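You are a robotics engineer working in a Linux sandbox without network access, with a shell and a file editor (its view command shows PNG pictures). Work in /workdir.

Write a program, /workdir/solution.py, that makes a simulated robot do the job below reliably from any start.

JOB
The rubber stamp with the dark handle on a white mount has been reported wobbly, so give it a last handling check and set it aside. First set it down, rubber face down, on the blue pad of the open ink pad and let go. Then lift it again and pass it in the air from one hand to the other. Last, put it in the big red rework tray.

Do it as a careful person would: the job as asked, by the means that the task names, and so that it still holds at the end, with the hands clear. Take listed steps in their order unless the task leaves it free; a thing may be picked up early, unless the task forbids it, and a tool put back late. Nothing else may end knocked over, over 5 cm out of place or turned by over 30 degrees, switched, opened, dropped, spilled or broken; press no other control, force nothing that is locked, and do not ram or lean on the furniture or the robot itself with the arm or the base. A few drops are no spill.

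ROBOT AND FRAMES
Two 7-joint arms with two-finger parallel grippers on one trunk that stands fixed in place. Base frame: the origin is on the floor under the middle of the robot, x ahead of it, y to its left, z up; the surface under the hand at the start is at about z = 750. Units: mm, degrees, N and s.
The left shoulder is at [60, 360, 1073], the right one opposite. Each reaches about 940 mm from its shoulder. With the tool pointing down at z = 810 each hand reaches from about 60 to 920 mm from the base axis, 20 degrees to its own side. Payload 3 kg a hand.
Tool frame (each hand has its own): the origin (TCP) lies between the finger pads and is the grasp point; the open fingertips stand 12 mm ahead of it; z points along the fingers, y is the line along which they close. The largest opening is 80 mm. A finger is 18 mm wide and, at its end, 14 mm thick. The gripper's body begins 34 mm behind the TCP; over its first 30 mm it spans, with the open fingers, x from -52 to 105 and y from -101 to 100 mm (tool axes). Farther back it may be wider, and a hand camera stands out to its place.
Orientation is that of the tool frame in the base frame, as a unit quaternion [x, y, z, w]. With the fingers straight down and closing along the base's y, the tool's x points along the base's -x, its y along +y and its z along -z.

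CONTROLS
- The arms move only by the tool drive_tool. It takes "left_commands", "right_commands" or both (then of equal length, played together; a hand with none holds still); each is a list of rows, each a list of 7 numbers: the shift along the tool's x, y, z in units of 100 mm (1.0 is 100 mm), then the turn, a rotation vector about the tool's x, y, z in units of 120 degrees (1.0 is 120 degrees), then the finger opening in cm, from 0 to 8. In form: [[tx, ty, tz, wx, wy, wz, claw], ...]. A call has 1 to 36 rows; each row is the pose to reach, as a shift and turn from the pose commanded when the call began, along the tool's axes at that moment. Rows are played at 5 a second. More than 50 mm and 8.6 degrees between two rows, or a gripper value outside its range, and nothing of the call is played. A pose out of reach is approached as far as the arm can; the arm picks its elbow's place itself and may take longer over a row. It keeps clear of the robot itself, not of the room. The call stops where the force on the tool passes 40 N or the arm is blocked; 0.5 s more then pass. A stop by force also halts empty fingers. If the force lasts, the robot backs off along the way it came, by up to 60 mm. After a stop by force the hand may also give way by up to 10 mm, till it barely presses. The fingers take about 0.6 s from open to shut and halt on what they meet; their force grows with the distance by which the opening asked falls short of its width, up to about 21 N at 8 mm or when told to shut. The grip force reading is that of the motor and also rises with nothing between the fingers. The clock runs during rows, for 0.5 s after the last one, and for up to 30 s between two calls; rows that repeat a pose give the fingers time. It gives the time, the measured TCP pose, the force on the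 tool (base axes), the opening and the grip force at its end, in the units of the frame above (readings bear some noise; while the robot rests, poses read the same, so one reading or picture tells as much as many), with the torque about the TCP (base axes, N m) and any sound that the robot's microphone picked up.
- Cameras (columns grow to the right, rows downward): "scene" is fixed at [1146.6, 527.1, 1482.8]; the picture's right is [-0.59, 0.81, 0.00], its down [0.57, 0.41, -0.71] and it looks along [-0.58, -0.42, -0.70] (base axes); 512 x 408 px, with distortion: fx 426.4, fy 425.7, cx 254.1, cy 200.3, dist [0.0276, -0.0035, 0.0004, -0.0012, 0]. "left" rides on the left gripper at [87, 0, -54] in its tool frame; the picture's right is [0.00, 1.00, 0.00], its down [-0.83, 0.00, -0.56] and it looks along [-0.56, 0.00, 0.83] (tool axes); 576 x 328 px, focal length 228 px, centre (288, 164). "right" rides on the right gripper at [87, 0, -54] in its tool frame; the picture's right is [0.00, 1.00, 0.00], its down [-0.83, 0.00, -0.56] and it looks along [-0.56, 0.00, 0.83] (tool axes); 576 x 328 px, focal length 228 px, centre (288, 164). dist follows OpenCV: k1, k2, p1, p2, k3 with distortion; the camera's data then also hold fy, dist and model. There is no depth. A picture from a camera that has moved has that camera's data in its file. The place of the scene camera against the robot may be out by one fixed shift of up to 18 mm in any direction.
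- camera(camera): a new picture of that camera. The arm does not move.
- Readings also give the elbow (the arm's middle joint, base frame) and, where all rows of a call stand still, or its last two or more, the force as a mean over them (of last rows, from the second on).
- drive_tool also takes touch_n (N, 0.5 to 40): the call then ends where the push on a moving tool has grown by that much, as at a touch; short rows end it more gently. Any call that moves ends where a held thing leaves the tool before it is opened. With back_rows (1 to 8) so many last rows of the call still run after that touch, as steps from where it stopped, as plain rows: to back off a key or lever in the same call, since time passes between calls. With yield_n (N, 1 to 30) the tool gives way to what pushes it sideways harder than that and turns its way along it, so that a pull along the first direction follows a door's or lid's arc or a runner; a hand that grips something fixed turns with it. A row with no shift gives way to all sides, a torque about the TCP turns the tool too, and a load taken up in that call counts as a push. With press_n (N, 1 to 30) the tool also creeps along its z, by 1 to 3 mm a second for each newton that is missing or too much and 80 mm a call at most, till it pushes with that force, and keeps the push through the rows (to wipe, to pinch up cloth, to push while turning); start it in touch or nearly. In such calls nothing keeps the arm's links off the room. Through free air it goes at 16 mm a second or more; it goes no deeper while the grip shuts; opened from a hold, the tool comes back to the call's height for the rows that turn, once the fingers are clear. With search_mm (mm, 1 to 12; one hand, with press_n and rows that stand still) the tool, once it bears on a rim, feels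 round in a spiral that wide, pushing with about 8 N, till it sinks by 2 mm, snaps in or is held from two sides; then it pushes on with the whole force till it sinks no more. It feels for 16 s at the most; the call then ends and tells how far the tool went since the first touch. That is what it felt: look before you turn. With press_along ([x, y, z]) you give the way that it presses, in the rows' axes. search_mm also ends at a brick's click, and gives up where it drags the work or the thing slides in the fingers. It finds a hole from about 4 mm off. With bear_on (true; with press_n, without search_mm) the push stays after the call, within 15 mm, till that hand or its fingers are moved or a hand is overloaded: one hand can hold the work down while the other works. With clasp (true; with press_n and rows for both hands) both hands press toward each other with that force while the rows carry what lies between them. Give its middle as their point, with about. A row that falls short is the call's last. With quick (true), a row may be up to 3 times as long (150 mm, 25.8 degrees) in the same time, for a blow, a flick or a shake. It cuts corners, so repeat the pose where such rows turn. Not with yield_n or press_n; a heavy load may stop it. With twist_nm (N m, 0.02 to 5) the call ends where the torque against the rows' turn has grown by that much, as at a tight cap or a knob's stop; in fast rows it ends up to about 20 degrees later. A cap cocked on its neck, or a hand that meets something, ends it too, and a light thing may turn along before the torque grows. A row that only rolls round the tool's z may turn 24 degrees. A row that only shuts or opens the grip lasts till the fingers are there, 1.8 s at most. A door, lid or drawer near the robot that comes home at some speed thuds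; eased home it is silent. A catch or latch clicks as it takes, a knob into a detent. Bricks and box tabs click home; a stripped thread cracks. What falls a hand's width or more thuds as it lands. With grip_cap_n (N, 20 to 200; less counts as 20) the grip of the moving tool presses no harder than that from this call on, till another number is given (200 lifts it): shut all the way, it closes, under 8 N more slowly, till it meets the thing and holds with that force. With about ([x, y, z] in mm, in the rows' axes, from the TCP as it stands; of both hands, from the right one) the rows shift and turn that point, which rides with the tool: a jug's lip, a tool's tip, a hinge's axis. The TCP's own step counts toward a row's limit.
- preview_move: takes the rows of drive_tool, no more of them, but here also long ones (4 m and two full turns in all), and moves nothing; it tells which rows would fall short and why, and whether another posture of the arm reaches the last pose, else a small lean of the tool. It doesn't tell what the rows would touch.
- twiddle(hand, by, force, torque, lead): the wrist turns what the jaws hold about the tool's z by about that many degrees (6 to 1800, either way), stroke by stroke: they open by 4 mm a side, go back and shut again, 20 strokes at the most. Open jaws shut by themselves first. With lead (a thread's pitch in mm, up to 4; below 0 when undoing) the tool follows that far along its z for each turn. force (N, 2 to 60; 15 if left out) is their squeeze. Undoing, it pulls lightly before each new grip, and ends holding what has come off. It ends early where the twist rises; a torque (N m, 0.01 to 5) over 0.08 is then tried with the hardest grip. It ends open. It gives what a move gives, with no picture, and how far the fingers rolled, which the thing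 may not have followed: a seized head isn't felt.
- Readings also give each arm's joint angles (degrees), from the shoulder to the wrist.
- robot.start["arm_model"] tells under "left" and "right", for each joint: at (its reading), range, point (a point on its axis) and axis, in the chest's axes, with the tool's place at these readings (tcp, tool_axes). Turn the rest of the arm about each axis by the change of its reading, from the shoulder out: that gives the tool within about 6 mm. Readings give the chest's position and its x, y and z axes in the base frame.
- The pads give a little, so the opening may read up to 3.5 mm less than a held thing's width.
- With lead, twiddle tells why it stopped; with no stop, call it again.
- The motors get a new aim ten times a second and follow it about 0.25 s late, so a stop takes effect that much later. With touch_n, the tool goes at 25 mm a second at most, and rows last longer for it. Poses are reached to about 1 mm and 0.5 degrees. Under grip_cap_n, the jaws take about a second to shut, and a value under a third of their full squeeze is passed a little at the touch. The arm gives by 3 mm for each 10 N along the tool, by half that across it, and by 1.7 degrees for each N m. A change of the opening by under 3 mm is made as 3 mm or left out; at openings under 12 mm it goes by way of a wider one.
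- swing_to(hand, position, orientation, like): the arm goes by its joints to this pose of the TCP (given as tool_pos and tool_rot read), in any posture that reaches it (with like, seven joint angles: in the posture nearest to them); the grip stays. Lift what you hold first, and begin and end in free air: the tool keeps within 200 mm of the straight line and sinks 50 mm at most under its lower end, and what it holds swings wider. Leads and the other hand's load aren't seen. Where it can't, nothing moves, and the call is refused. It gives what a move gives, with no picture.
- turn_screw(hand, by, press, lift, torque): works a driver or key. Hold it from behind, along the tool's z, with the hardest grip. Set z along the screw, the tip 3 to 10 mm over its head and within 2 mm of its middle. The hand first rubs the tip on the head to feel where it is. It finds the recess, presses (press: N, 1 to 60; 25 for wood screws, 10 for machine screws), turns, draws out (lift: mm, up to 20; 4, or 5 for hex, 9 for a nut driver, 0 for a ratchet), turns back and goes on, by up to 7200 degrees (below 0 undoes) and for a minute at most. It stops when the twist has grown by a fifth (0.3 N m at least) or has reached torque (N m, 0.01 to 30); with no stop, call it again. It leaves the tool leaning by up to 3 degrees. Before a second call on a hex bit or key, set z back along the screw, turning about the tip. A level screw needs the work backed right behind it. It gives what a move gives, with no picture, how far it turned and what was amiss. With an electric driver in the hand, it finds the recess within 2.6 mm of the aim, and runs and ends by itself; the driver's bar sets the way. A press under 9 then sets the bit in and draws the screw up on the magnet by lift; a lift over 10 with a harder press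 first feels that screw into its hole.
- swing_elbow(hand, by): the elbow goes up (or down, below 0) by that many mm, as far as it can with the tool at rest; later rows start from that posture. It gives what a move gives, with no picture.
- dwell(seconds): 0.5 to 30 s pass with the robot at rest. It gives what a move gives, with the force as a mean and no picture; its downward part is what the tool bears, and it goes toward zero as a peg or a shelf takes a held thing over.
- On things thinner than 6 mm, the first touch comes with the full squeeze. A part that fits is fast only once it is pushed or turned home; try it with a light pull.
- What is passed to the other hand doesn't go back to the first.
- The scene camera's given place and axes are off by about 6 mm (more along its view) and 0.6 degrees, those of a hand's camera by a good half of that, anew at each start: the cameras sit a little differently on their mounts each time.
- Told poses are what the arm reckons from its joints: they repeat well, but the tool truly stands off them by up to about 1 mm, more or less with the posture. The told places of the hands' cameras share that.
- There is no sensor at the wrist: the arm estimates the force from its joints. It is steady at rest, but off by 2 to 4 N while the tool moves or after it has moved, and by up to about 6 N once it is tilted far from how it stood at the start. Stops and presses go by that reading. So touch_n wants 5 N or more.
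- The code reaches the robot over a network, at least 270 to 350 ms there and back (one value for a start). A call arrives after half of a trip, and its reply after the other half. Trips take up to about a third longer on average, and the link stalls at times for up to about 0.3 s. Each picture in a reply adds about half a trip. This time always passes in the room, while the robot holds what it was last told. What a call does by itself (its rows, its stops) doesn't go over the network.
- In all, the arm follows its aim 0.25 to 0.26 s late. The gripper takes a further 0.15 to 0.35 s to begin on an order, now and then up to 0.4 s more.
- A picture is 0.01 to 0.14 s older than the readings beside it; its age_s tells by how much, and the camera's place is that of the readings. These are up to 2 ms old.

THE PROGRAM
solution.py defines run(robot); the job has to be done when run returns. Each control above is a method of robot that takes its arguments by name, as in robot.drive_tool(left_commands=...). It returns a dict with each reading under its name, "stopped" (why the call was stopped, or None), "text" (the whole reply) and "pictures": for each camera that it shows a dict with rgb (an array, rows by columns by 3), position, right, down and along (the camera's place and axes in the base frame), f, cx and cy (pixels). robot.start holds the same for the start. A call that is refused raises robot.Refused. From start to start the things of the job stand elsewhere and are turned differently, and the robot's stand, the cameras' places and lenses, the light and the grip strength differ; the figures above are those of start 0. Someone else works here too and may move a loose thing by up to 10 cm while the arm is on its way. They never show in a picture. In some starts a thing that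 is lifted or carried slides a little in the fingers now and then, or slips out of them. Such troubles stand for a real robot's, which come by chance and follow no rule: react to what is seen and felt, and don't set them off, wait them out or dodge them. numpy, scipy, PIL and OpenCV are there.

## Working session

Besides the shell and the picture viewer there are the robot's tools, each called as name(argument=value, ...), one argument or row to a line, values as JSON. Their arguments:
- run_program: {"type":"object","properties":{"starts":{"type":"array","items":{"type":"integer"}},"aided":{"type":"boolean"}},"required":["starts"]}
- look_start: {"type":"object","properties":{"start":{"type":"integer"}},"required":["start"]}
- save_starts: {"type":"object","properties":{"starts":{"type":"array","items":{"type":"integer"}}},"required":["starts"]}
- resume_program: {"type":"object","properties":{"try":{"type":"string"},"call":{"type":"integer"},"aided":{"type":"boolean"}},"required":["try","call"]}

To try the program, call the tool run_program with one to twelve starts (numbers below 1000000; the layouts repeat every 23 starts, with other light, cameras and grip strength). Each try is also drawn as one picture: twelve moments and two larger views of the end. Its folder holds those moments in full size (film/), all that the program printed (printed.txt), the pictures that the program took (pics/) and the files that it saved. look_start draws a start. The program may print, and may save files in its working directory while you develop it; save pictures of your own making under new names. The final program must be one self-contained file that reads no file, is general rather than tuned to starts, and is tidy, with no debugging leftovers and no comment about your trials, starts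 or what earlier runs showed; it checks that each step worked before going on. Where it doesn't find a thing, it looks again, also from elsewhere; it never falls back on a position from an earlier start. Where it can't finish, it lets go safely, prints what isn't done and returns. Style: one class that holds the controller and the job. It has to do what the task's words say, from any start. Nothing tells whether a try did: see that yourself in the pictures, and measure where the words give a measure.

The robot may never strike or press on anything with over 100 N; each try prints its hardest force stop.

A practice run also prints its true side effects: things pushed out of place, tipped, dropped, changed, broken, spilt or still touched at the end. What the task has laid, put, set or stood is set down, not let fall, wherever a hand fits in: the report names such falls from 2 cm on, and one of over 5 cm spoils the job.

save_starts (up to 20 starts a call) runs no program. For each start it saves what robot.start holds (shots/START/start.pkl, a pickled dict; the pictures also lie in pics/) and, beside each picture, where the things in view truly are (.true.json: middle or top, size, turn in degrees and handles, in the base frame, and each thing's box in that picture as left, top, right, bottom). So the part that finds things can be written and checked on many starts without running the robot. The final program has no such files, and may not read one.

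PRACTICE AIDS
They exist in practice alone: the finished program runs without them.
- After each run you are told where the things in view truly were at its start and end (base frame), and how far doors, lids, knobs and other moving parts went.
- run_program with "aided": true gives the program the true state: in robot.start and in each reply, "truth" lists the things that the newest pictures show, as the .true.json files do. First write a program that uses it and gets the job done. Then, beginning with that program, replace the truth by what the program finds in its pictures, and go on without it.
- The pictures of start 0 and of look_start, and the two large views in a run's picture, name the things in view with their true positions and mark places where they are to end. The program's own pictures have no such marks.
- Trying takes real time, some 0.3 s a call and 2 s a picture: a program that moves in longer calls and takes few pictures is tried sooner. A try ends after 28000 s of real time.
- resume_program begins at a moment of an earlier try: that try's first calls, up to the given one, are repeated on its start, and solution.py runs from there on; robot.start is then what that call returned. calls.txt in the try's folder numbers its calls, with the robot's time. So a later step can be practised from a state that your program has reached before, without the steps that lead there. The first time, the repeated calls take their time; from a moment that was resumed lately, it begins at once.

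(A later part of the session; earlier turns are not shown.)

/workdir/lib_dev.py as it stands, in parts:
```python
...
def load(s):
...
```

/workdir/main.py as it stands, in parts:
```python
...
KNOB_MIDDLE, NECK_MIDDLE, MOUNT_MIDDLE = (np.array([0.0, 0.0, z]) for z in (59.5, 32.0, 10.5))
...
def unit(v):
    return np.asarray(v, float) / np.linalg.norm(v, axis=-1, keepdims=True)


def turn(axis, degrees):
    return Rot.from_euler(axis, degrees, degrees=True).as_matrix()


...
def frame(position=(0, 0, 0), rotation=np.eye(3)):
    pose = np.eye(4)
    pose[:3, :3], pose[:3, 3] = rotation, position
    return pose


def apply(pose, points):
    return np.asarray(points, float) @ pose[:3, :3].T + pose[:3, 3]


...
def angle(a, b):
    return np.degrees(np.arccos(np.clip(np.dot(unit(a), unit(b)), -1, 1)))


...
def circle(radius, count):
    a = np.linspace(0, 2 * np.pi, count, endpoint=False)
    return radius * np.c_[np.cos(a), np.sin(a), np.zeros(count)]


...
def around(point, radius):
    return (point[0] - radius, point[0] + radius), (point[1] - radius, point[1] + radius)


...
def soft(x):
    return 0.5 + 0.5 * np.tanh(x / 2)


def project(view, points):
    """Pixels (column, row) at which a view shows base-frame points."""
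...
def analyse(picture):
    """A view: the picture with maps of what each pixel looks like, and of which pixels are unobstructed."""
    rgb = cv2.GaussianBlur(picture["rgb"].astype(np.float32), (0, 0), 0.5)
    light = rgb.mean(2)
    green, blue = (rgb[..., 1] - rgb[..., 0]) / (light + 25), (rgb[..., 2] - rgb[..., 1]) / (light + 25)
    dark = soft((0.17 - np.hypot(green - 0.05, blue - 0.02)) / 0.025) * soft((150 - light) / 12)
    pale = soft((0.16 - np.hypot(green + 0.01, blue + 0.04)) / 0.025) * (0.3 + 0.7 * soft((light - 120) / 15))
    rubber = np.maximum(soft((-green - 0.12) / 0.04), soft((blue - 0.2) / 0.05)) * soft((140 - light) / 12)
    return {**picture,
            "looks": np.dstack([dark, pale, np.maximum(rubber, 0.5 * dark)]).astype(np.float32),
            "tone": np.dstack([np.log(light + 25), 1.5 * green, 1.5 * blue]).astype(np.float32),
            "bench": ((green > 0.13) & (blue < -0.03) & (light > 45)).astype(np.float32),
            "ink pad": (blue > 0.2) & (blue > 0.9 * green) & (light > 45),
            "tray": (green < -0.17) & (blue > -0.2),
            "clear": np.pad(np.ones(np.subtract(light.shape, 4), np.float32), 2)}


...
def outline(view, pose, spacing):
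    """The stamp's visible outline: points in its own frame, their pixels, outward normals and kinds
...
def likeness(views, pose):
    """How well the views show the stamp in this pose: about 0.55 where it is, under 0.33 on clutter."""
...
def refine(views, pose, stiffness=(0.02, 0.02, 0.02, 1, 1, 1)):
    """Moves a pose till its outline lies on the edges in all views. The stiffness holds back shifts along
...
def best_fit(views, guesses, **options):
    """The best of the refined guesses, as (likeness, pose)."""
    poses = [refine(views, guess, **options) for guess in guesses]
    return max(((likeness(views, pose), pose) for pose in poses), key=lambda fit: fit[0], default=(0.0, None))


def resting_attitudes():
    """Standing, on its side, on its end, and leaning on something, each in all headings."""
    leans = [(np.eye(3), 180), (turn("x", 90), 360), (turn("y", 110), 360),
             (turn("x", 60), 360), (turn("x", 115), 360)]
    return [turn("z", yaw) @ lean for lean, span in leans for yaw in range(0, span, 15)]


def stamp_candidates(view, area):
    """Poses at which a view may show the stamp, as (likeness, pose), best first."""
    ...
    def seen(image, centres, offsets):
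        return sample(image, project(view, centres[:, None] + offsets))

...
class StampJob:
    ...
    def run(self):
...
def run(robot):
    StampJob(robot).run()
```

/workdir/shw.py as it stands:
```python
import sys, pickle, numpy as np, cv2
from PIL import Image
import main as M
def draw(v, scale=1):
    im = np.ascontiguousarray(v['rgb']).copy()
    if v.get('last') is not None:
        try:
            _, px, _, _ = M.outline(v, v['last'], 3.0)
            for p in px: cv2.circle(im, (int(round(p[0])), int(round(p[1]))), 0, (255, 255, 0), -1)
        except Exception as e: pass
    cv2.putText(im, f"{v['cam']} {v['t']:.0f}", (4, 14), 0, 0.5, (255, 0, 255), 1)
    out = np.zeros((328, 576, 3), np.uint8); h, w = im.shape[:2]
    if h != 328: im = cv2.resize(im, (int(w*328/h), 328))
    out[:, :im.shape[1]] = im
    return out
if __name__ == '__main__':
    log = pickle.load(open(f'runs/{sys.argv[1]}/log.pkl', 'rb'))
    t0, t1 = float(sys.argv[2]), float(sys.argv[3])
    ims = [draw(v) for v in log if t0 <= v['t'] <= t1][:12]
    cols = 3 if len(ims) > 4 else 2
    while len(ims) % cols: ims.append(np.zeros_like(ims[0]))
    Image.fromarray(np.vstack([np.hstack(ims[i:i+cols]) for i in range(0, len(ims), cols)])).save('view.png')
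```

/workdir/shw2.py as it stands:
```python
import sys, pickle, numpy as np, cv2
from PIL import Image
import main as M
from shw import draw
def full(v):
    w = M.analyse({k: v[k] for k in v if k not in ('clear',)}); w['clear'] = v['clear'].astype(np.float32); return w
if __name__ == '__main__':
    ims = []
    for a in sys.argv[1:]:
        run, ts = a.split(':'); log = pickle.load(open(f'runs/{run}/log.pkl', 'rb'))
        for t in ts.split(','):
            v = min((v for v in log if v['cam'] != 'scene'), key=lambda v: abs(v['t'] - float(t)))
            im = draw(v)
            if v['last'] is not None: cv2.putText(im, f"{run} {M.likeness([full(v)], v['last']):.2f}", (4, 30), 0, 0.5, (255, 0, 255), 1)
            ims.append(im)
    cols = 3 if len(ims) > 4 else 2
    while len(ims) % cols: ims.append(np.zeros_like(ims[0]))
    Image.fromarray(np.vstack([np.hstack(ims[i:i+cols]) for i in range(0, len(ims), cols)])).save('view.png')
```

View /workdir/view.png

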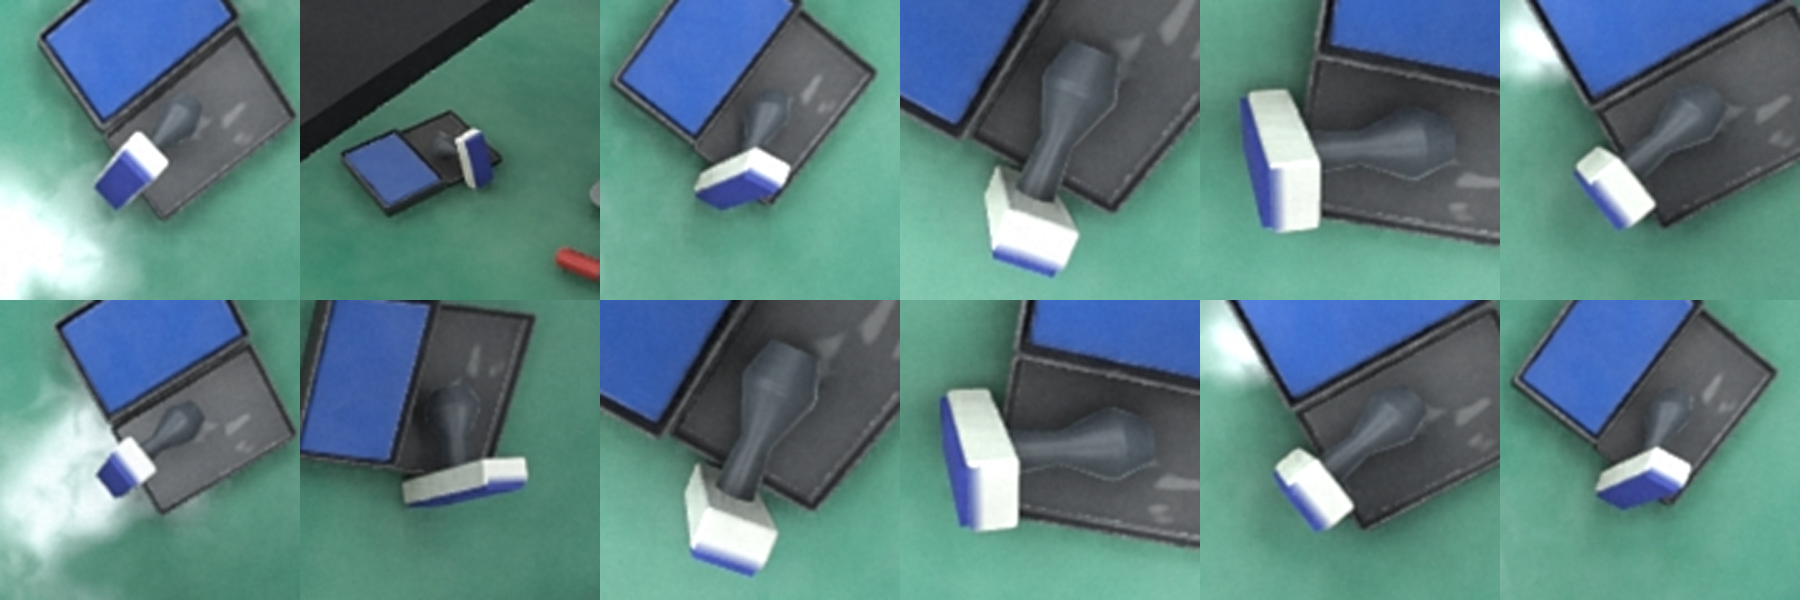

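```bash
cd /workdir && nproc && cat > t2.py <<'EOF'
import pickle, numpy as np, glob, sys, re
import main as M
from shw2 import full
from multiprocessing import Pool
def job(run):
    log = [v for v in pickle.load(open(run + '/log.pkl', 'rb')) if v['cam'] != 'scene']
    times = [float(l.split()[0]) for l in open(run + '/trace.txt') if '> examine' in l]
    out = []; seen = []
    for t in times:
        vs = [v for v in log if t < v['t'] < t + 13.5 and v['position'][2] < 1060][:3]
        if len(vs) < 2: continue
        if vs[-1]['position'][2] < 930: vs = vs[:-1]
        key = np.r_[vs[0]['position'], vs[1]['position']]
        if any(np.abs(key - k).max() < 12 for k in seen): continue
        seen.append(key)
        tr = [v['truth'] for v in vs if v['truth']]
        ws = [full(v) for v in vs]
        point = vs[0]['position'] + [0, 0, 0]; point = point + (M.unit((vs[0]['along'] * [1, 1, 0])) * 87)
        guesses = [p for w in ws for _, p in M.stamp_candidates(w, M.around(point, 160))[:6]]
        fits = [M.refine(ws, g) for g in guesses]
        sc = [(M.likeness(ws, p), min(M.likeness([w], p) for w in ws), bool(tr) and np.linalg.norm(M.apply(p, (0, 0, 37)) - tr[0]['centre']) < 6 and abs(M.angle(p[:3, 2], M.UP) - tr[0]['tilt']) < 8, bool(tr) and np.linalg.norm(M.apply(p, (0, 0, 37)) - tr[0]['centre']) < 50) for p in fits]
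        good = max([s[:2] for s in sc if s[2]], default=None); wrongpose = max([s[:2] for s in sc if s[3] and not s[2]], default=None); bad = max([s[:2] for s in sc if not s[3]], default=None)
        out.append((run[5:], t, len(ws), good, wrongpose, bad))
    return out
if __name__ == '__main__':
    res = sum(Pool(4).map(job, sorted(glob.glob('runs/' + sys.argv[1]))), [])
    f = lambda x: '-' if x is None else f'{x[0]:.2f}/{x[1]:.2f}'
    print('true', np.sort([r[3][0] for r in res if r[3]]).round(2))
    print('true-min', np.sort([r[3][1] for r in res if r[3]]).round(2))
    print('clutter', np.sort([r[5][0] for r in res if r[5]]).round(2)[-25:])
    for r in res:
        if (r[3] and r[3][0] < 0.42) or (r[5] and r[5][0] > 0.2) or (r[4] and (not r[3] or r[4][0] > r[3][0] - 0.05)): print(r[:3], 'true', f(r[3]), 'wrongpose', f(r[4]), 'clutter', f(r[5]))
EOF
time python3 t2.py '00[89]_*'
```

```text
2
true [0.43 0.44 0.46 0.54 0.55 0.55 0.56 0.57 0.57 0.58 0.58 0.6  0.6  0.6
 0.61 0.61 0.61 0.61 0.62 0.62 0.63 0.63 0.63 0.64 0.64 0.64 0.64 0.64
 0.65 0.65 0.65 0.65 0.65 0.65 0.65 0.65 0.66 0.66 0.66 0.66 0.66 0.66
 0.67 0.67 0.67 0.67 0.67 0.68 0.68 0.69 0.7  0.7  0.71]
true-min [0.31 0.36 0.36 0.46 0.46 0.5  0.5  0.5  0.51 0.52 0.53 0.53 0.54 0.54
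 0.54 0.55 0.55 0.56 0.57 0.57 0.57 0.57 0.58 0.58 0.58 0.58 0.59 0.59
 0.6  0.6  0.6  0.6  0.6  0.61 0.61 0.61 0.61 0.61 0.62 0.62 0.62 0.62
 0.62 0.63 0.63 0.63 0.63 0.64 0.65 0.65 0.67 0.67 0.67]
clutter [0.1  0.1  0.12 0.13 0.13 0.14 0.15 0.16 0.16 0.17 0.19 0.19 0.19 0.19
 0.19 0.19 0.2  0.21 0.21 0.22 0.23 0.24 0.28 0.3 ]
('008_start11', 9.7, 2) true 0.67/0.61 wrongpose 0.11/0.01 clutter 0.30/0.00
('008_start2', 8.7, 2) true 0.62/0.55 wrongpose - clutter 0.28/0.00
('008_start8', 9.7, 2) true 0.67/0.63 wrongpose - clutter 0.21/0.12
('009_start13', 101.4, 2) true 0.61/0.52 wrongpose 0.11/0.04 clutter 0.21/0.00
('009_start15', 109.0, 3) true - wrongpose 0.34/0.27 clutter 0.16/0.00
('009_start15', 522.2, 3) true - wrongpose - clutter 0.24/0.16
('009_start17', 90.8, 2) true 0.60/0.53 wrongpose 0.17/0.15 clutter 0.23/0.00
('009_start20', 264.1, 2) true 0.57/0.51 wrongpose 0.44/0.34 clutter 0.22/0.11
('009_start20', 366.4, 3) true 0.46/0.31 wrongpose 0.45/0.36 clutter -
real	0m24.920s
user	0m46.259s
sys	0m0.543s
```

```bash
cd /workdir && python3 - <<'EOF'
s = open('main.py').read()
a = '''    rubber = np.maximum(soft((-green - 0.12) / 0.04), soft((blue - 0.2) / 0.05)) * soft((140 - light) / 12)
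    return {**picture,
            "looks": np.dstack([dark, pale, np.maximum(rubber, 0.5 * dark)]).astype(np.float32),
'''
b = '''    ink = soft((blue - 0.2) / 0.04) * soft((0.12 - green) / 0.03)
    rubber = np.maximum(soft((-green - 0.12) / 0.04), soft((blue - 0.2) / 0.05)) * soft((140 - light) / 12)
    return {**picture,
            "looks": np.dstack([dark, np.maximum(pale, 0.8 * ink), np.maximum(rubber, 0.5 * dark)]).astype(np.float32),
'''
assert a in s
open('main.py', 'w').write(s.replace(a, b))
EOF
python3 t2.py '00[89]_*'
cat > t3.py <<'EOF'
import pickle, numpy as np, cv2, sys
import main as M
from shw2 import full
from PIL import Image
ims = []
for a in sys.argv[1:]:
    run, t = a.split(':'); t = float(t)
    log = [v for v in pickle.load(open(f'runs/{run}/log.pkl', 'rb')) if v['cam'] != 'scene']
    vs = [v for v in log if t < v['t'] < t + 13.5 and 930 < v['position'][2] < 1060][:3]
    ws = [full(v) for v in vs]; tr = [v['truth'] for v in vs if v['truth']][0]; c = np.array(tr['centre'])
    guesses = [p for w in ws for _, p in M.stamp_candidates(w, M.around(c, 140))[:6]]
    s, p = M.best_fit(ws, guesses)
    print(a, round(s, 2), (M.apply(p, (0, 0, 37)) - c).round(1), round(M.angle(p[:3, 2], M.UP)), tr['tilt'], tr['yaw'], p[:3, 0].round(2))
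    for v in (vs + vs)[:3]:
        q = M.project(v, c); x, y = int(q[0]), int(q[1])
        im = cv2.resize(cv2.copyMakeBorder(v['rgb'], 60, 60, 60, 60, 0)[y:y + 120, x:x + 120], (360, 360), interpolation=cv2.INTER_CUBIC)
        for px in M.outline(v, p, 3.0)[1]: cv2.circle(im, tuple(((px - [x - 60, y - 60] + .5) * 3).astype(int).tolist()), 1, (255, 255, 0), -1)
        ims.append(im)
Image.fromarray(np.vstack([np.hstack(ims[i:i + 3]) for i in range(0, len(ims), 3)])).save('view.png')
EOF
python3 t3.py 009_start15:109 009_start20:366.4
```

```text
true [0.42 0.43 0.44 0.52 0.55 0.55 0.56 0.56 0.57 0.58 0.58 0.58 0.6  0.61
 0.61 0.61 0.61 0.61 0.62 0.62 0.63 0.63 0.63 0.63 0.64 0.64 0.64 0.64
 0.64 0.64 0.64 0.65 0.65 0.65 0.65 0.65 0.65 0.65 0.66 0.66 0.66 0.66
 0.67 0.67 0.67 0.67 0.67 0.68 0.68 0.69 0.7  0.7  0.71]
true-min [0.31 0.32 0.33 0.46 0.47 0.5  0.5  0.5  0.51 0.52 0.53 0.53 0.54 0.54
 0.54 0.55 0.55 0.55 0.56 0.56 0.56 0.57 0.57 0.57 0.58 0.58 0.58 0.58
 0.59 0.59 0.6  0.6  0.6  0.6  0.6  0.61 0.61 0.61 0.61 0.61 0.62 0.62
 0.62 0.63 0.63 0.63 0.63 0.64 0.65 0.65 0.67 0.67 0.67]
clutter [0.1  0.1  0.11 0.12 0.13 0.13 0.14 0.15 0.16 0.17 0.19 0.19 0.19 0.19
 0.2  0.21 0.21 0.22 0.23 0.24 0.28 0.3 ]
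('008_start11', 9.7, 2) true 0.67/0.61 wrongpose 0.11/0.01 clutter 0.30/0.00
('008_start2', 8.7, 2) true 0.62/0.55 wrongpose - clutter 0.28/0.00
('008_start8', 9.7, 2) true 0.67/0.63 wrongpose - clutter 0.21/0.12
('009_start15', 109.0, 3) true - wrongpose 0.33/0.27 clutter 0.16/0.00
('009_start15', 522.2, 3) true - wrongpose - clutter 0.24/0.16
('009_start16', 85.8, 2) true 0.63/0.55 wrongpose 0.27/0.22 clutter 0.21/0.00
('009_start16', 244.5, 2) true 0.42/0.33 wrongpose 0.27/0.17 clutter -
('009_start17', 90.8, 2) true 0.61/0.55 wrongpose 0.17/0.15 clutter 0.23/0.00
('009_start20', 264.1, 2) true 0.56/0.51 wrongpose 0.42/0.31 clutter 0.22/0.11
('009_start20', 366.4, 3) true 0.44/0.31 wrongpose 0.43/0.32 clutter -
009_start15:109 0.33 [ -4.  -10.   -1.2] 104 105 -8.0 [ 0.25 -0.03 -0.97]
009_start20:366.4 0.44 [ 0.8 -0.8 -2.4] 91 89 32.0 [-0.85 -0.53  0.01]
```

View /workdir/view.png

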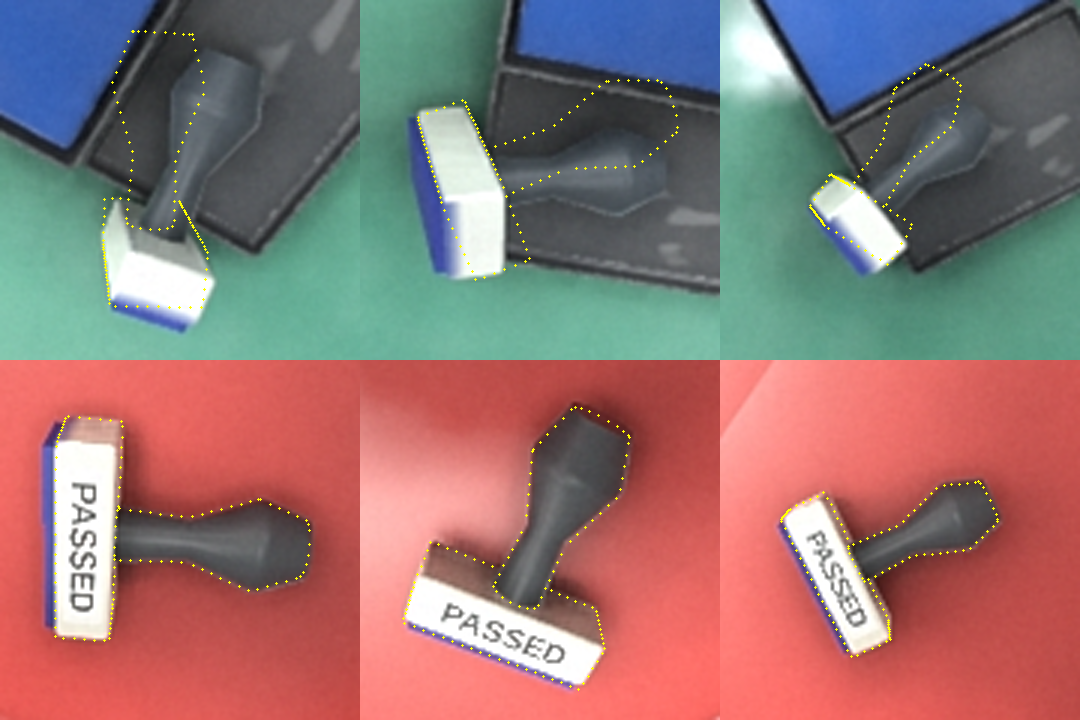

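```bash
cd /workdir && python3 - <<'EOF'
s = open('main.py').read()
a = '''def resting_attitudes():'''
b = '''def polish(views, score, pose):
    """Looks for a better fit near a weak one, whose handle may have caught on other dark things."""
    for _ in range(3):
        middle = frame(apply(pose, MOUNT_MIDDLE))
        turns = [turn(axis, degrees) for axis in "xyz" for degrees in (-24, -12, 12, 24)]
        better = best_fit(views, [middle @ frame(rotation=r) @ np.linalg.inv(middle) @ pose for r in turns])
        if better[0] < score + 0.01:
            break
        score, pose = better
    return score, pose


def resting_attitudes():'''
assert a in s
open('main.py', 'w').write(s.replace(a, b))
s = open('t3.py').read()
s = s.replace("s, p = M.best_fit(ws, guesses)", "s, p = M.polish(ws, *M.best_fit(ws, guesses))")
open('t3.py', 'w').write(s)
EOF
grep "> examine" runs/009_start15/trace.txt | head -12 | tr '\n' ' '; time python3 t3.py 009_start15:109 009_start15:147 009_start15:216.6
```

```text
  11.3 > examine right   40.7 > examine right   95.2 > examine right  109.0 > examine right  129.2 > examine right  147.0 > examine right  167.7 > examine right  179.0 > examine right  198.2 > examine right  216.6 > examine right  238.3 > examine right  249.3 > examine right 009_start15:109 0.36 [ 0.4  0.8 -4.7] 106 105 -8.0 [ 0.27 -0.05 -0.96]
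009_start15:147 0.35 [ 0.5  0.6 -4.7] 106 105 -8.0 [ 0.27 -0.05 -0.96]
009_start15:216.6 0.36 [ 0.2  0.  -3.1] 106 105 -8.0 [ 0.26 -0.05 -0.96]
real	0m9.004s
user	0m8.593s
sys	0m0.596s
```

View /workdir/view.png

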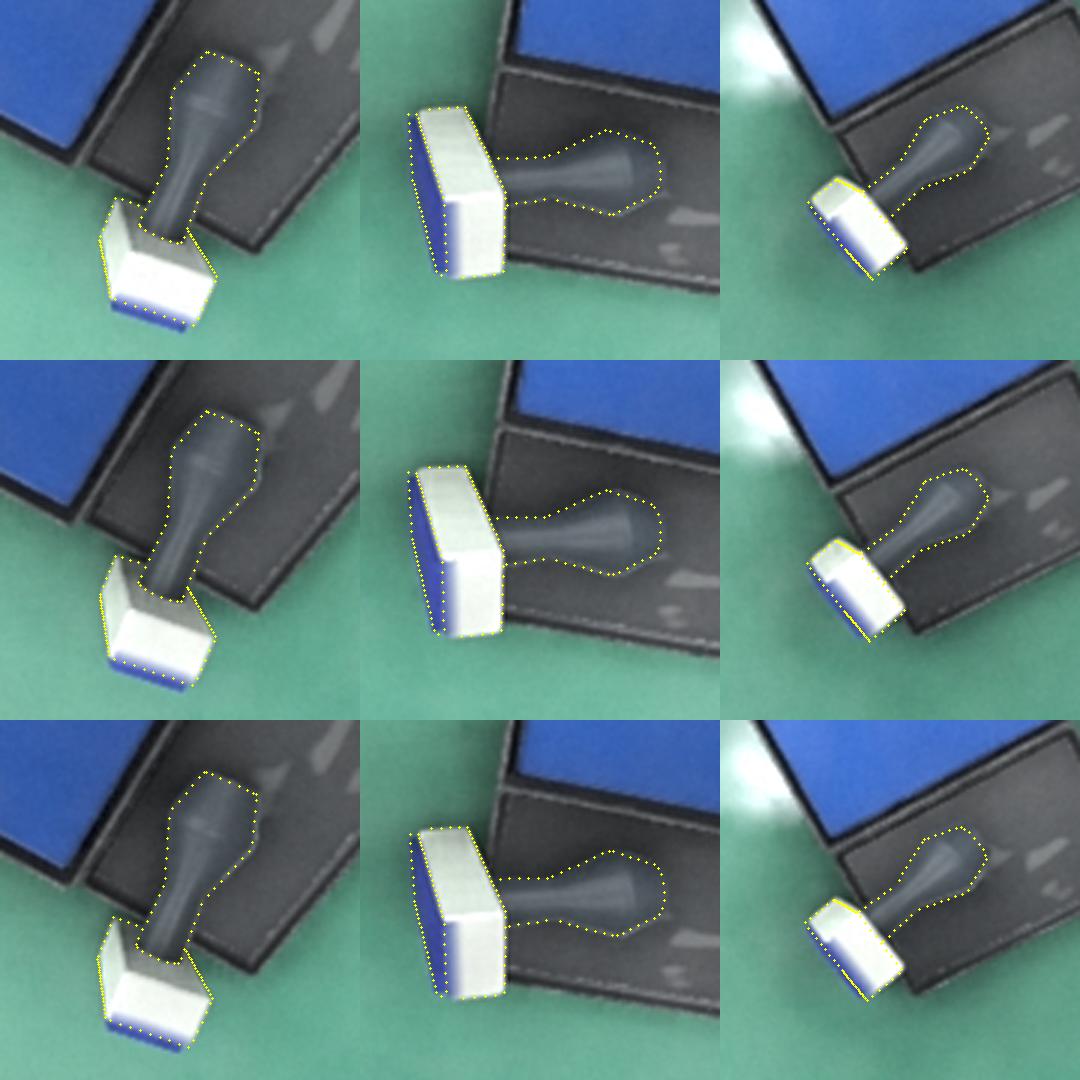

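```bash
cd /workdir && wc -l main.py && sed -n 1,420p main.py
```

```text
1048 main.py
"""Inks the rubber stamp, passes it from the right hand to the left, and lays it in the rework tray.

Poses are 4 x 4 matrices in the base frame, lengths are in mm and angles in degrees.
"""
from itertools import product

import cv2
import numpy as np
from scipy.optimize import minimize
from scipy.spatial.transform import Rotation as Rot

TABLE = 750.0
PAD_TOP, TRAY_FLOOR = TABLE + 14.0, TABLE + 3.5
BENCH = (230, 980), (-620, 620)
UP = np.array([0.0, 0.0, 1.0])
FINGERS_DOWN = np.diag([-1.0, 1.0, -1.0])
CAMERA_MOUNT = np.array([87.0, 0.0, -54.0])
SHOULDER = {"left": np.array([60.0, 360.0, 1073.0]), "right": np.array([60.0, -360.0, 1073.0])}
SIDE = {"left": 1, "right": -1}
OTHER = {"left": "right", "right": "left"}
HANDOVER = np.array([560.0, -60.0, 915.0])

# Half length, half width, and the heights above the bench at which the thing's colour shows.
BOXES = {"ink pad": (51.0, 32.0, (14.0,)), "tray": (202.0, 152.0, (70.0, 35.0, 0.0))}

# The stamp's frame: origin in the middle of the rubber face, x along the mount, z up the handle.
HALF_LENGTH, HALF_WIDTH, RUBBER_TOP, MOUNT_TOP = 29.0, 13.0, 2.5, 18.5
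NECK = [(MOUNT_TOP, 7.5), (39.5, 6.5)]  # (height, radius)
KNOB = [(39.5, 6.5), (59.5, 13.5), (74.0, 8.5)]
KNOB_MIDDLE, NECK_MIDDLE, MOUNT_MIDDLE = (np.array([0.0, 0.0, z]) for z in (59.5, 32.0, 10.5))
BALANCE = np.array([0.0, 0.0, 25.0])  # about where its weight acts

# For each part that the fingers may take: the opening read when it is held, and the opening to come with.
GRIPS = {"top": (25.5, 60.0), "knob": (25.5, 42.0), "neck": (13.0, 30.0), "ends": (57.5, 78.0), "faces": (17.5, 34.0)}


# ---------------------------------------------------------------- geometry

def unit(v):
    return np.asarray(v, float) / np.linalg.norm(v, axis=-1, keepdims=True)


def turn(axis, degrees):
    return Rot.from_euler(axis, degrees, degrees=True).as_matrix()


def wrap(degrees):
    return (degrees + 180) % 360 - 180


def frame(position=(0, 0, 0), rotation=np.eye(3)):
    pose = np.eye(4)
    pose[:3, :3], pose[:3, 3] = rotation, position
    return pose


def apply(pose, points):
    return np.asarray(points, float) @ pose[:3, :3].T + pose[:3, 3]


def at_height(pose, z):
    return frame((pose[0, 3], pose[1, 3], z), pose[:3, :3])


def backed(tool, distance):
    return tool @ frame((0, 0, -distance))


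def distance(a, b):
    return np.linalg.norm(a[:3, 3] - b[:3, 3])


def angle(a, b):
    return np.degrees(np.arccos(np.clip(np.dot(unit(a), unit(b)), -1, 1)))


def heading(pose):
    return np.degrees(np.arctan2(pose[1, 0], pose[0, 0]))


def block(xs, ys, zs):
    return np.array([[x, y, z] for x in xs for y in ys for z in zs], float)


def circle(radius, count):
    a = np.linspace(0, 2 * np.pi, count, endpoint=False)
    return radius * np.c_[np.cos(a), np.sin(a), np.zeros(count)]


def lathe(profile):
    return np.concatenate([circle(radius, 24) + z * UP for z, radius in profile])


def around(point, radius):
    return (point[0] - radius, point[0] + radius), (point[1] - radius, point[1] + radius)


def plane_grid(area, step, height):
    x, y = np.meshgrid(np.arange(*area[0], step), np.arange(*area[1], step), indexing="ij")
    return np.dstack([x, y, np.full(x.shape, height)])


def outside_box(pose, name, points):
    """How far points lie outside the pad's or the tray's rectangle; below zero inside it."""
    local = np.abs((points[..., :2] - pose[:2, 3]) @ pose[:2, :2])
    return np.maximum(local[..., 0] - BOXES[name][0], local[..., 1] - BOXES[name][1])


PARTS = {
    "knob": lathe(KNOB),
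    "neck": lathe(NECK),
    "mount": block((-HALF_LENGTH, HALF_LENGTH), (-HALF_WIDTH, HALF_WIDTH), (RUBBER_TOP, MOUNT_TOP)),
    "rubber": block((1 - HALF_LENGTH, HALF_LENGTH - 1), (1 - HALF_WIDTH, HALF_WIDTH - 1), (0, RUBBER_TOP)),
}
CORNERS = np.concatenate(list(PARTS.values()))


# ---------------------------------------------------------------- the arms

def finger_points(opening):
    """Points on both fingers, in the tool frame."""
    one = np.r_[block((-9, 0, 9), (0, 7, 14), (12, 2)), block((-10, 10), (9, 20), (-12,)),
                block((-11, 11), (5, 28), (-26,))] + [0, opening / 2, 0]
    return np.r_[one, one * [1, -1, 1]]


def hand_points(opening):
    """Points on the fingers, the gripper's body and its camera, in the tool frame."""
    return np.r_[finger_points(opening), block((-30, 0, 30), np.linspace(-100, 100, 9), (-34,)),
                 block((-52,), (-22, 0, 22), (-34,)), block((80, 105), (-22, 0, 22), (-42,))]


def bearing(hand, position):
    reach = np.asarray(position)[:2] - SHOULDER[hand][:2]
    return np.degrees(np.arctan2(reach[1], reach[0]))


def easy_twist(hand, position):
    """The turn about the vertical that puts the wrist's last joint in the middle of its range."""
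    return bearing(hand, position) - 45 * SIDE[hand]


def pointing_down(twist, lean=0.0):
    """A tool orientation; a positive lean raises the camera's side."""
    return turn("z", twist) @ FINGERS_DOWN @ turn("y", lean)


def twist_and_lean(hand, tool):
    """Splits a tool's orientation into a turn about the vertical, within the wrist's range, and a lean."""
    axis = np.cross(-UP, tool[:3, 2])
    lean = axis * angle(-UP, tool[:3, 2]) / max(np.linalg.norm(axis), 1e-9)
    level = Rot.from_rotvec(-lean, degrees=True).as_matrix() @ tool[:3, :3] @ FINGERS_DOWN
    easy = easy_twist(hand, tool[:3, 3])
    return np.r_[easy + wrap(heading(level) - easy), lean]


def strain(hand, tool):
    """How awkward a pose is for an arm: 0 is easy, and over 1 is out of its range."""
    wrist = backed(tool, 207)[:3, 3] - SHOULDER[hand]
    out = np.hypot(wrist[0], wrist[1]) - 88
    forearm = np.r_[0.6 * unit(wrist[:2]), -0.8] @ tool[:3, :3]
    roll = wrap(np.degrees(np.arctan2(forearm[1], -forearm[0])) - 45 * SIDE[hand])
    return max((np.hypot(out, wrist[2]) - 600) / 100, (220 - out) / 100, abs(roll) / 140)


def glide(hand, start, goal, step):
    """Evenly paced poses from start to goal that keep the wrist from winding past its stop."""
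    first, last = twist_and_lean(hand, start), twist_and_lean(hand, goal)
    swing = abs(last[0] - first[0]) + np.linalg.norm(last[1:] - first[1:])
    count = int(np.ceil(max(distance(start, goal) / step, swing / min(7.5, step / 4), 1e-3)))
    poses = []
    for share in np.linspace(0, 1, count + 1)[1:]:
        now = first + share * (last - first)
        rotation = Rot.from_rotvec(now[1:], degrees=True).as_matrix() @ pointing_down(now[0])
        poses.append(frame(start[:3, 3] + share * (goal[:3, 3] - start[:3, 3]), rotation))
    return poses


def viewpoint(hand, point, height, lean=0.0, twist=0.0):
    """A tool pose over a point of the bench, drawn in to where the arm reaches with ease."""
    ahead = bearing(hand, point)
    wanted = np.linalg.norm(np.asarray(point)[:2] - SHOULDER[hand][:2])
    reach = np.clip(wanted, 320, 690 - 3.5 * lean)
    lean = max(0.0, lean - max(0.0, wanted - reach) / 8)
    position = SHOULDER[hand] + turn("z", ahead)[:, 0] * reach
    return frame((position[0], position[1], TABLE + height), pointing_down(ahead + twist, lean))


# ---------------------------------------------------------------- pictures

def soft(x):
    return 0.5 + 0.5 * np.tanh(x / 2)


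def project(view, points):
    """Pixels (column, row) at which a view shows base-frame points."""
    d = np.asarray(points, float) - view["position"]
    z = np.maximum(d @ view["along"], 1.0)
    x, y = d @ view["right"] / z, d @ view["down"] / z
    if view.get("dist") is not None:
        k1, k2, p1, p2, k3 = view["dist"][:5]
        r2 = np.minimum(x * x + y * y, 2.0)
        k = 1 + r2 * (k1 + r2 * (k2 + r2 * k3))
        x, y = (x * k + 2 * p1 * x * y + p2 * (r2 + 2 * x * x),
                y * k + p1 * (r2 + 2 * y * y) + 2 * p2 * x * y)
    pixels = np.stack([view["cx"] + view["f"] * x, view["cy"] + view.get("fy", view["f"]) * y], -1)
    return np.clip(pixels - 0.5, -1e4, 1e4)


def pixels_per_mm(view, point):
    return view["f"] / max((point - view["position"]) @ view["along"], 30.0)


def sample(image, pixels):
    """Image values at a two-dimensional array of pixels; zero outside the picture."""
    p = np.asarray(pixels, np.float32)
    return cv2.remap(image, p[..., 0], p[..., 1], cv2.INTER_LINEAR)


def camera_place(picture, tool, opening):
    """Where a hand camera truly sits in its tool frame, from where it sees the two dark finger pads.
    Gives (how clearly the pads show, place)."""
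    view = dict(picture, position=CAMERA_MOUNT, **{k: picture[k] @ tool[:3, :3] for k in ("right", "down", "along")})
    corners = np.array([[8.6, 3, 10.2], [8.6, 10, 10.2], [8.6, 10, -5.3],
                        [8.6, 8.6, -5.3], [-8.6, 8.6, -5.3], [-8.6, 3, -5.3]]) + [0, opening / 2, 0]
    starts, sides = corners[[0, 1, 3, 4]], corners[[1, 2, 4, 5]] - corners[[0, 1, 3, 4]]
    points = np.concatenate([np.linspace(a + 0.2 * side, a + 0.8 * side, 8) for a, side in zip(starts, sides)])
    points, ahead = (np.r_[p, p * [1, -1, 1]] for p in (points, points + np.repeat(sides, 8, 0) / 100))
    outward = unit(project(view, ahead) - project(view, points))[:, ::-1] * [1, -1] * np.sign(points[:, 1:2])
    grey = cv2.GaussianBlur(picture["rgb"].astype(np.float32).mean(2), (0, 0), 0.8)
    best, grid = np.zeros(3), block(*[np.linspace(-10, 10, 21)] * 3)
    for scale in (1, 0.1):
        shifts = best + grid * scale
        pixels = project(view, points - shifts[:, None])
        scores = np.sqrt(np.maximum(sample(grey, pixels + outward) - sample(grey, pixels - outward), 0) + 4).mean(1)
        best = shifts[scores.argmax()]
    return scores.max(), CAMERA_MOUNT + best


def analyse(picture):
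    """A view: the picture with maps of what each pixel looks like, and of which pixels are unobstructed."""
    rgb = cv2.GaussianBlur(picture["rgb"].astype(np.float32), (0, 0), 0.5)
    light = rgb.mean(2)
    green, blue = (rgb[..., 1] - rgb[..., 0]) / (light + 25), (rgb[..., 2] - rgb[..., 1]) / (light + 25)
    dark = soft((0.17 - np.hypot(green - 0.05, blue - 0.02)) / 0.025) * soft((150 - light) / 12)
    pale = soft((0.16 - np.hypot(green + 0.01, blue + 0.04)) / 0.025) * (0.3 + 0.7 * soft((light - 120) / 15))
    ink = soft((blue - 0.2) / 0.04) * soft((0.12 - green) / 0.03)
    rubber = np.maximum(soft((-green - 0.12) / 0.04), soft((blue - 0.2) / 0.05)) * soft((140 - light) / 12)
    return {**picture,
            "looks": np.dstack([dark, np.maximum(pale, 0.8 * ink), np.maximum(rubber, 0.5 * dark)]).astype(np.float32),
            "tone": np.dstack([np.log(light + 25), 1.5 * green, 1.5 * blue]).astype(np.float32),
            "bench": ((green > 0.13) & (blue < -0.03) & (light > 45)).astype(np.float32),
            "ink pad": (blue > 0.2) & (blue > 0.9 * green) & (light > 45),
            "tray": (green < -0.17) & (blue > -0.2),
            "clear": np.pad(np.ones(np.subtract(light.shape, 4), np.float32), 2)}


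def without(view, solids):
    """The view with the pixels of some convex solids marked as obstructed."""
    clear = view["clear"].copy()
    for corners in solids:
        if ((corners - view["position"]) @ view["along"]).min() > 10:
            hull = cv2.convexHull(project(view, corners).round().astype(np.int32))
            cv2.fillConvexPoly(clear, hull, 0)
            cv2.polylines(clear, [hull], True, 0, 3)
    return dict(view, clear=clear)


def finger_solids(tool, opening):
    tip = block((-9, 9), (0, 14), (-6, 11))
    shank = np.r_[block((-11, 11), (8, 16), (-6,)), block((-12, 12), (0, 30), (-34,))]
    return [apply(tool, (part + [0, opening / 2, 0]) * [1, side, 1]) for part in (tip, shank) for side in (1, -1)]


# ---------------------------------------------------------------- finding the stamp

def outline(view, pose, spacing):
    """The stamp's visible outline: points in its own frame, their pixels, outward normals and kinds
    (0 handle, 1 mount, 2 rubber)."""
    rims, walls = {}, {}
    for name, corners in PARTS.items():
        pixels = project(view, apply(pose, corners))
        ring = cv2.convexHull(pixels.astype(np.float32), returnPoints=False)[:, 0]
        ring = np.append(ring, ring[0])
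        normals = unit(np.diff(pixels[ring], axis=0)[:, ::-1] * [1, -1] + 1e-9)
        run = np.r_[0, np.cumsum(np.linalg.norm(np.diff(corners[ring], axis=0), axis=1))]
        at = np.arange(spacing / 2, run[-1], spacing)
        side = np.searchsorted(run, at) - 1
        share = ((at - run[side]) / np.diff(run)[side])[:, None]
        rims[name] = corners[ring[side]] * (1 - share) + corners[ring[side + 1]] * share, normals[side]
        walls[name] = normals, (normals * pixels[ring[:-1]]).sum(1)
    eye_height = (view["position"] - pose[:3, 3]) @ pose[:3, 2]
    if eye_height > MOUNT_TOP:
        hidden_by = {"knob": ["neck"], "neck": ["knob"], "mount": ["knob", "neck"]}
    else:
        hidden_by = {"knob": ["neck", "mount"], "neck": ["knob", "mount"], "mount": []}
        if eye_height < -15:
            hidden_by.update(mount=["rubber"], rubber=[])
    found = []
    for name, others in hidden_by.items():
        points, normals = rims[name]
        pixels = project(view, apply(pose, points))
        keep = np.ones(len(points), bool)
        for other in others:
            keep &= (pixels @ walls[other][0].T - walls[other][1]).max(1) > (2.0 if other == "rubber" else 0.3)
        kinds = np.full(keep.sum(), {"mount": 1, "rubber": 2}.get(name, 0))
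        found.append((points[keep], pixels[keep], normals[keep], kinds))
    return [np.concatenate(column) for column in zip(*found)]


def edges(view, pixels, normals, kinds, reach):
    """For each outline pixel: how far along its normal the fitting edge lies, how clear that edge is,
    and whether the place is in sight at all."""
    if not len(kinds):
        return np.zeros(0), np.zeros(0), np.zeros(0, bool)
    steps = np.arange(-np.ceil(reach) - 2, np.ceil(reach) + 2.1, 0.5)
    lines = pixels[:, None] + steps[:, None] * normals[:, None]
    rows, middle = np.arange(len(kinds)), len(steps) // 2
    tone, clear = sample(view["tone"], lines), sample(view["clear"], lines)
    like = sample(view["looks"], lines)[rows, :, kinds]
    jump = np.linalg.norm(tone[:, 6:-2] - tone[:, 2:-6], axis=2)
    inside, outside, steps = like[:, :-8], like[:, 8:], steps[4:-4]
    strength = jump / (jump + 0.15) * np.sqrt(inside) * (1 - 0.5 * outside * inside)
    strength *= np.minimum(clear[:, :-8], clear[:, 8:]) * np.exp(-0.5 * (steps / reach) ** 2)
    best = strength.argmax(1)
    peak = jump ** 3 * (np.abs(steps - steps[best][:, None]) <= 1.0) + 1e-12
    in_sight = clear[:, middle - 4:middle + 5].min(1) > 0.5
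    return (peak * steps).sum(1) / peak.sum(1), strength[rows, best] * in_sight, in_sight


def likeness(views, pose):
    """How well the views show the stamp in this pose: about 0.55 where it is, under 0.33 on clutter."""
    sums = np.zeros((2, 3)) + [0, 0, 2]
    for view in views:
        _, pixels, normals, kinds = outline(view, pose, 4.0)
        scale = pixels_per_mm(view, apply(pose, NECK_MIDDLE))
        _, strength, seen = edges(view, pixels, normals, kinds, max(1.0, scale))
        if seen.any():
            body = sample(view["looks"], (pixels - 3.7 * scale * normals)[None])[0]
            filled = np.choose(kinds, [body[:, 0], body[:, 1], body[:, 1:].max(1)])
            sums += [[strength[p].sum(), filled[p].sum(), p.sum()] for p in (seen & (kinds == 0), seen & (kinds > 0))]
    return np.sqrt(np.prod(sums[:, :2] / sums[:, 2:]))


def refine(views, pose, stiffness=(0.02, 0.02, 0.02, 1, 1, 1)):
    """Moves a pose till its outline lies on the edges in all views. The stiffness holds back shifts along
    (per mm) and turns about (per radian) the base axes."""
    total = np.zeros(6)
    for reach in (5, 4, 3, 2, 1.5, 1.5):
        middle = apply(pose, NECK_MIDDLE)
        rows, wanted = [np.diag(stiffness)], [-total * stiffness]
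        for view in views:
            points, pixels, normals, kinds = outline(view, pose, 3.0)
            span = max(1.2, reach * pixels_per_mm(view, middle))
            offset, strength, _ = edges(view, pixels, normals, kinds, span)
            world = apply(pose, points)
            slope = ((project(view, world[:, None] + np.eye(3)) - pixels[:, None]) * normals[:, None]).sum(2)
            weight = strength / np.sqrt(1 + (2 * offset / span) ** 2)
            rows.append(np.c_[slope, np.cross(world - middle, slope)] * weight[:, None])
            wanted.append(offset * weight)
        step = np.linalg.lstsq(np.concatenate(rows), np.concatenate(wanted), rcond=None)[0]
        total += step
        rotation = Rot.from_rotvec(step[3:]).as_matrix()
        pose = frame(middle + step[:3] + rotation @ (pose[:3, 3] - middle), rotation @ pose[:3, :3])
    return pose


def best_fit(views, guesses, **options):
    """The best of the refined guesses, as (likeness, pose)."""
    poses = [refine(views, guess, **options) for guess in guesses]
    return max(((likeness(views, pose), pose) for pose in poses), key=lambda fit: fit[0], default=(0.0, None))


def polish(views, score, pose):
    """Looks for a better fit near a weak one, whose handle may have caught on other dark things."""
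    for _ in range(3):
        middle = frame(apply(pose, MOUNT_MIDDLE))
        turns = [turn(axis, degrees) for axis in "xyz" for degrees in (-24, -12, 12, 24)]
        better = best_fit(views, [middle @ frame(rotation=r) @ np.linalg.inv(middle) @ pose for r in turns])
        if better[0] < score + 0.01:
            break
        score, pose = better
    return score, pose


def resting_attitudes():
    """Standing, on its side, on its end, and leaning on something, each in all headings."""
    leans = [(np.eye(3), 180), (turn("x", 90), 360), (turn("y", 110), 360),
             (turn("x", 60), 360), (turn("x", 115), 360)]
    return [turn("z", yaw) @ lean for lean, span in leans for yaw in range(0, span, 15)]


def stamp_candidates(view, area):
    """Poses at which a view may show the stamp, as (likeness, pose), best first."""
    dark, pale, rubber = cv2.split(view["looks"] * view["clear"][..., None])
    solid = np.maximum(pale, 0.6 * np.maximum(dark, rubber))
    grid = plane_grid(area, 3.0, TABLE + 45)
    spots = grid[sample(dark, project(view, grid)) > 0.4][:30000]
    if not len(spots):
        return []

    def seen(image, centres, offsets):
        return sample(image, project(view, centres[:, None] + offsets))

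    merit = (seen(dark, spots, circle(7, 6)).mean(1) * (1.3 - seen(dark, spots, circle(21, 10)).mean(1))
             * (0.3 + seen(pale, spots, np.r_[circle(22, 10), circle(48, 20)]).max(1)))
    order = np.argsort(-merit)[:500]
    spots, merit = spots[order], merit[order]
    rays = spots - view["position"]
    stem, body = block((0,), (0,), (26, 34, 42, 50, 68)), block((-23, -12, 12, 23), (-7, 7), (7, 14))
    guesses = []
    for rotation in resting_attitudes():
        mount = PARTS["mount"] @ rotation.T
        halo = mount + unit((mount - mount.mean(0)) * [1, 1, 0] + 1e-6) * 9
        rise = TABLE + 5 + (KNOB_MIDDLE - CORNERS).dot(rotation[2]).max() - view["position"][2]
        origins = view["position"] + rays * rise / rays[:, 2:] - rotation @ KNOB_MIDDLE
        scores = (merit * (0.2 + seen(dark, origins, stem @ rotation.T).mean(1))
                  * seen(solid, origins, body @ rotation.T).mean(1) ** 2 * (1.3 - seen(solid, origins, halo).mean(1)))
        for _ in range(3):
            best = scores.argmax()
```

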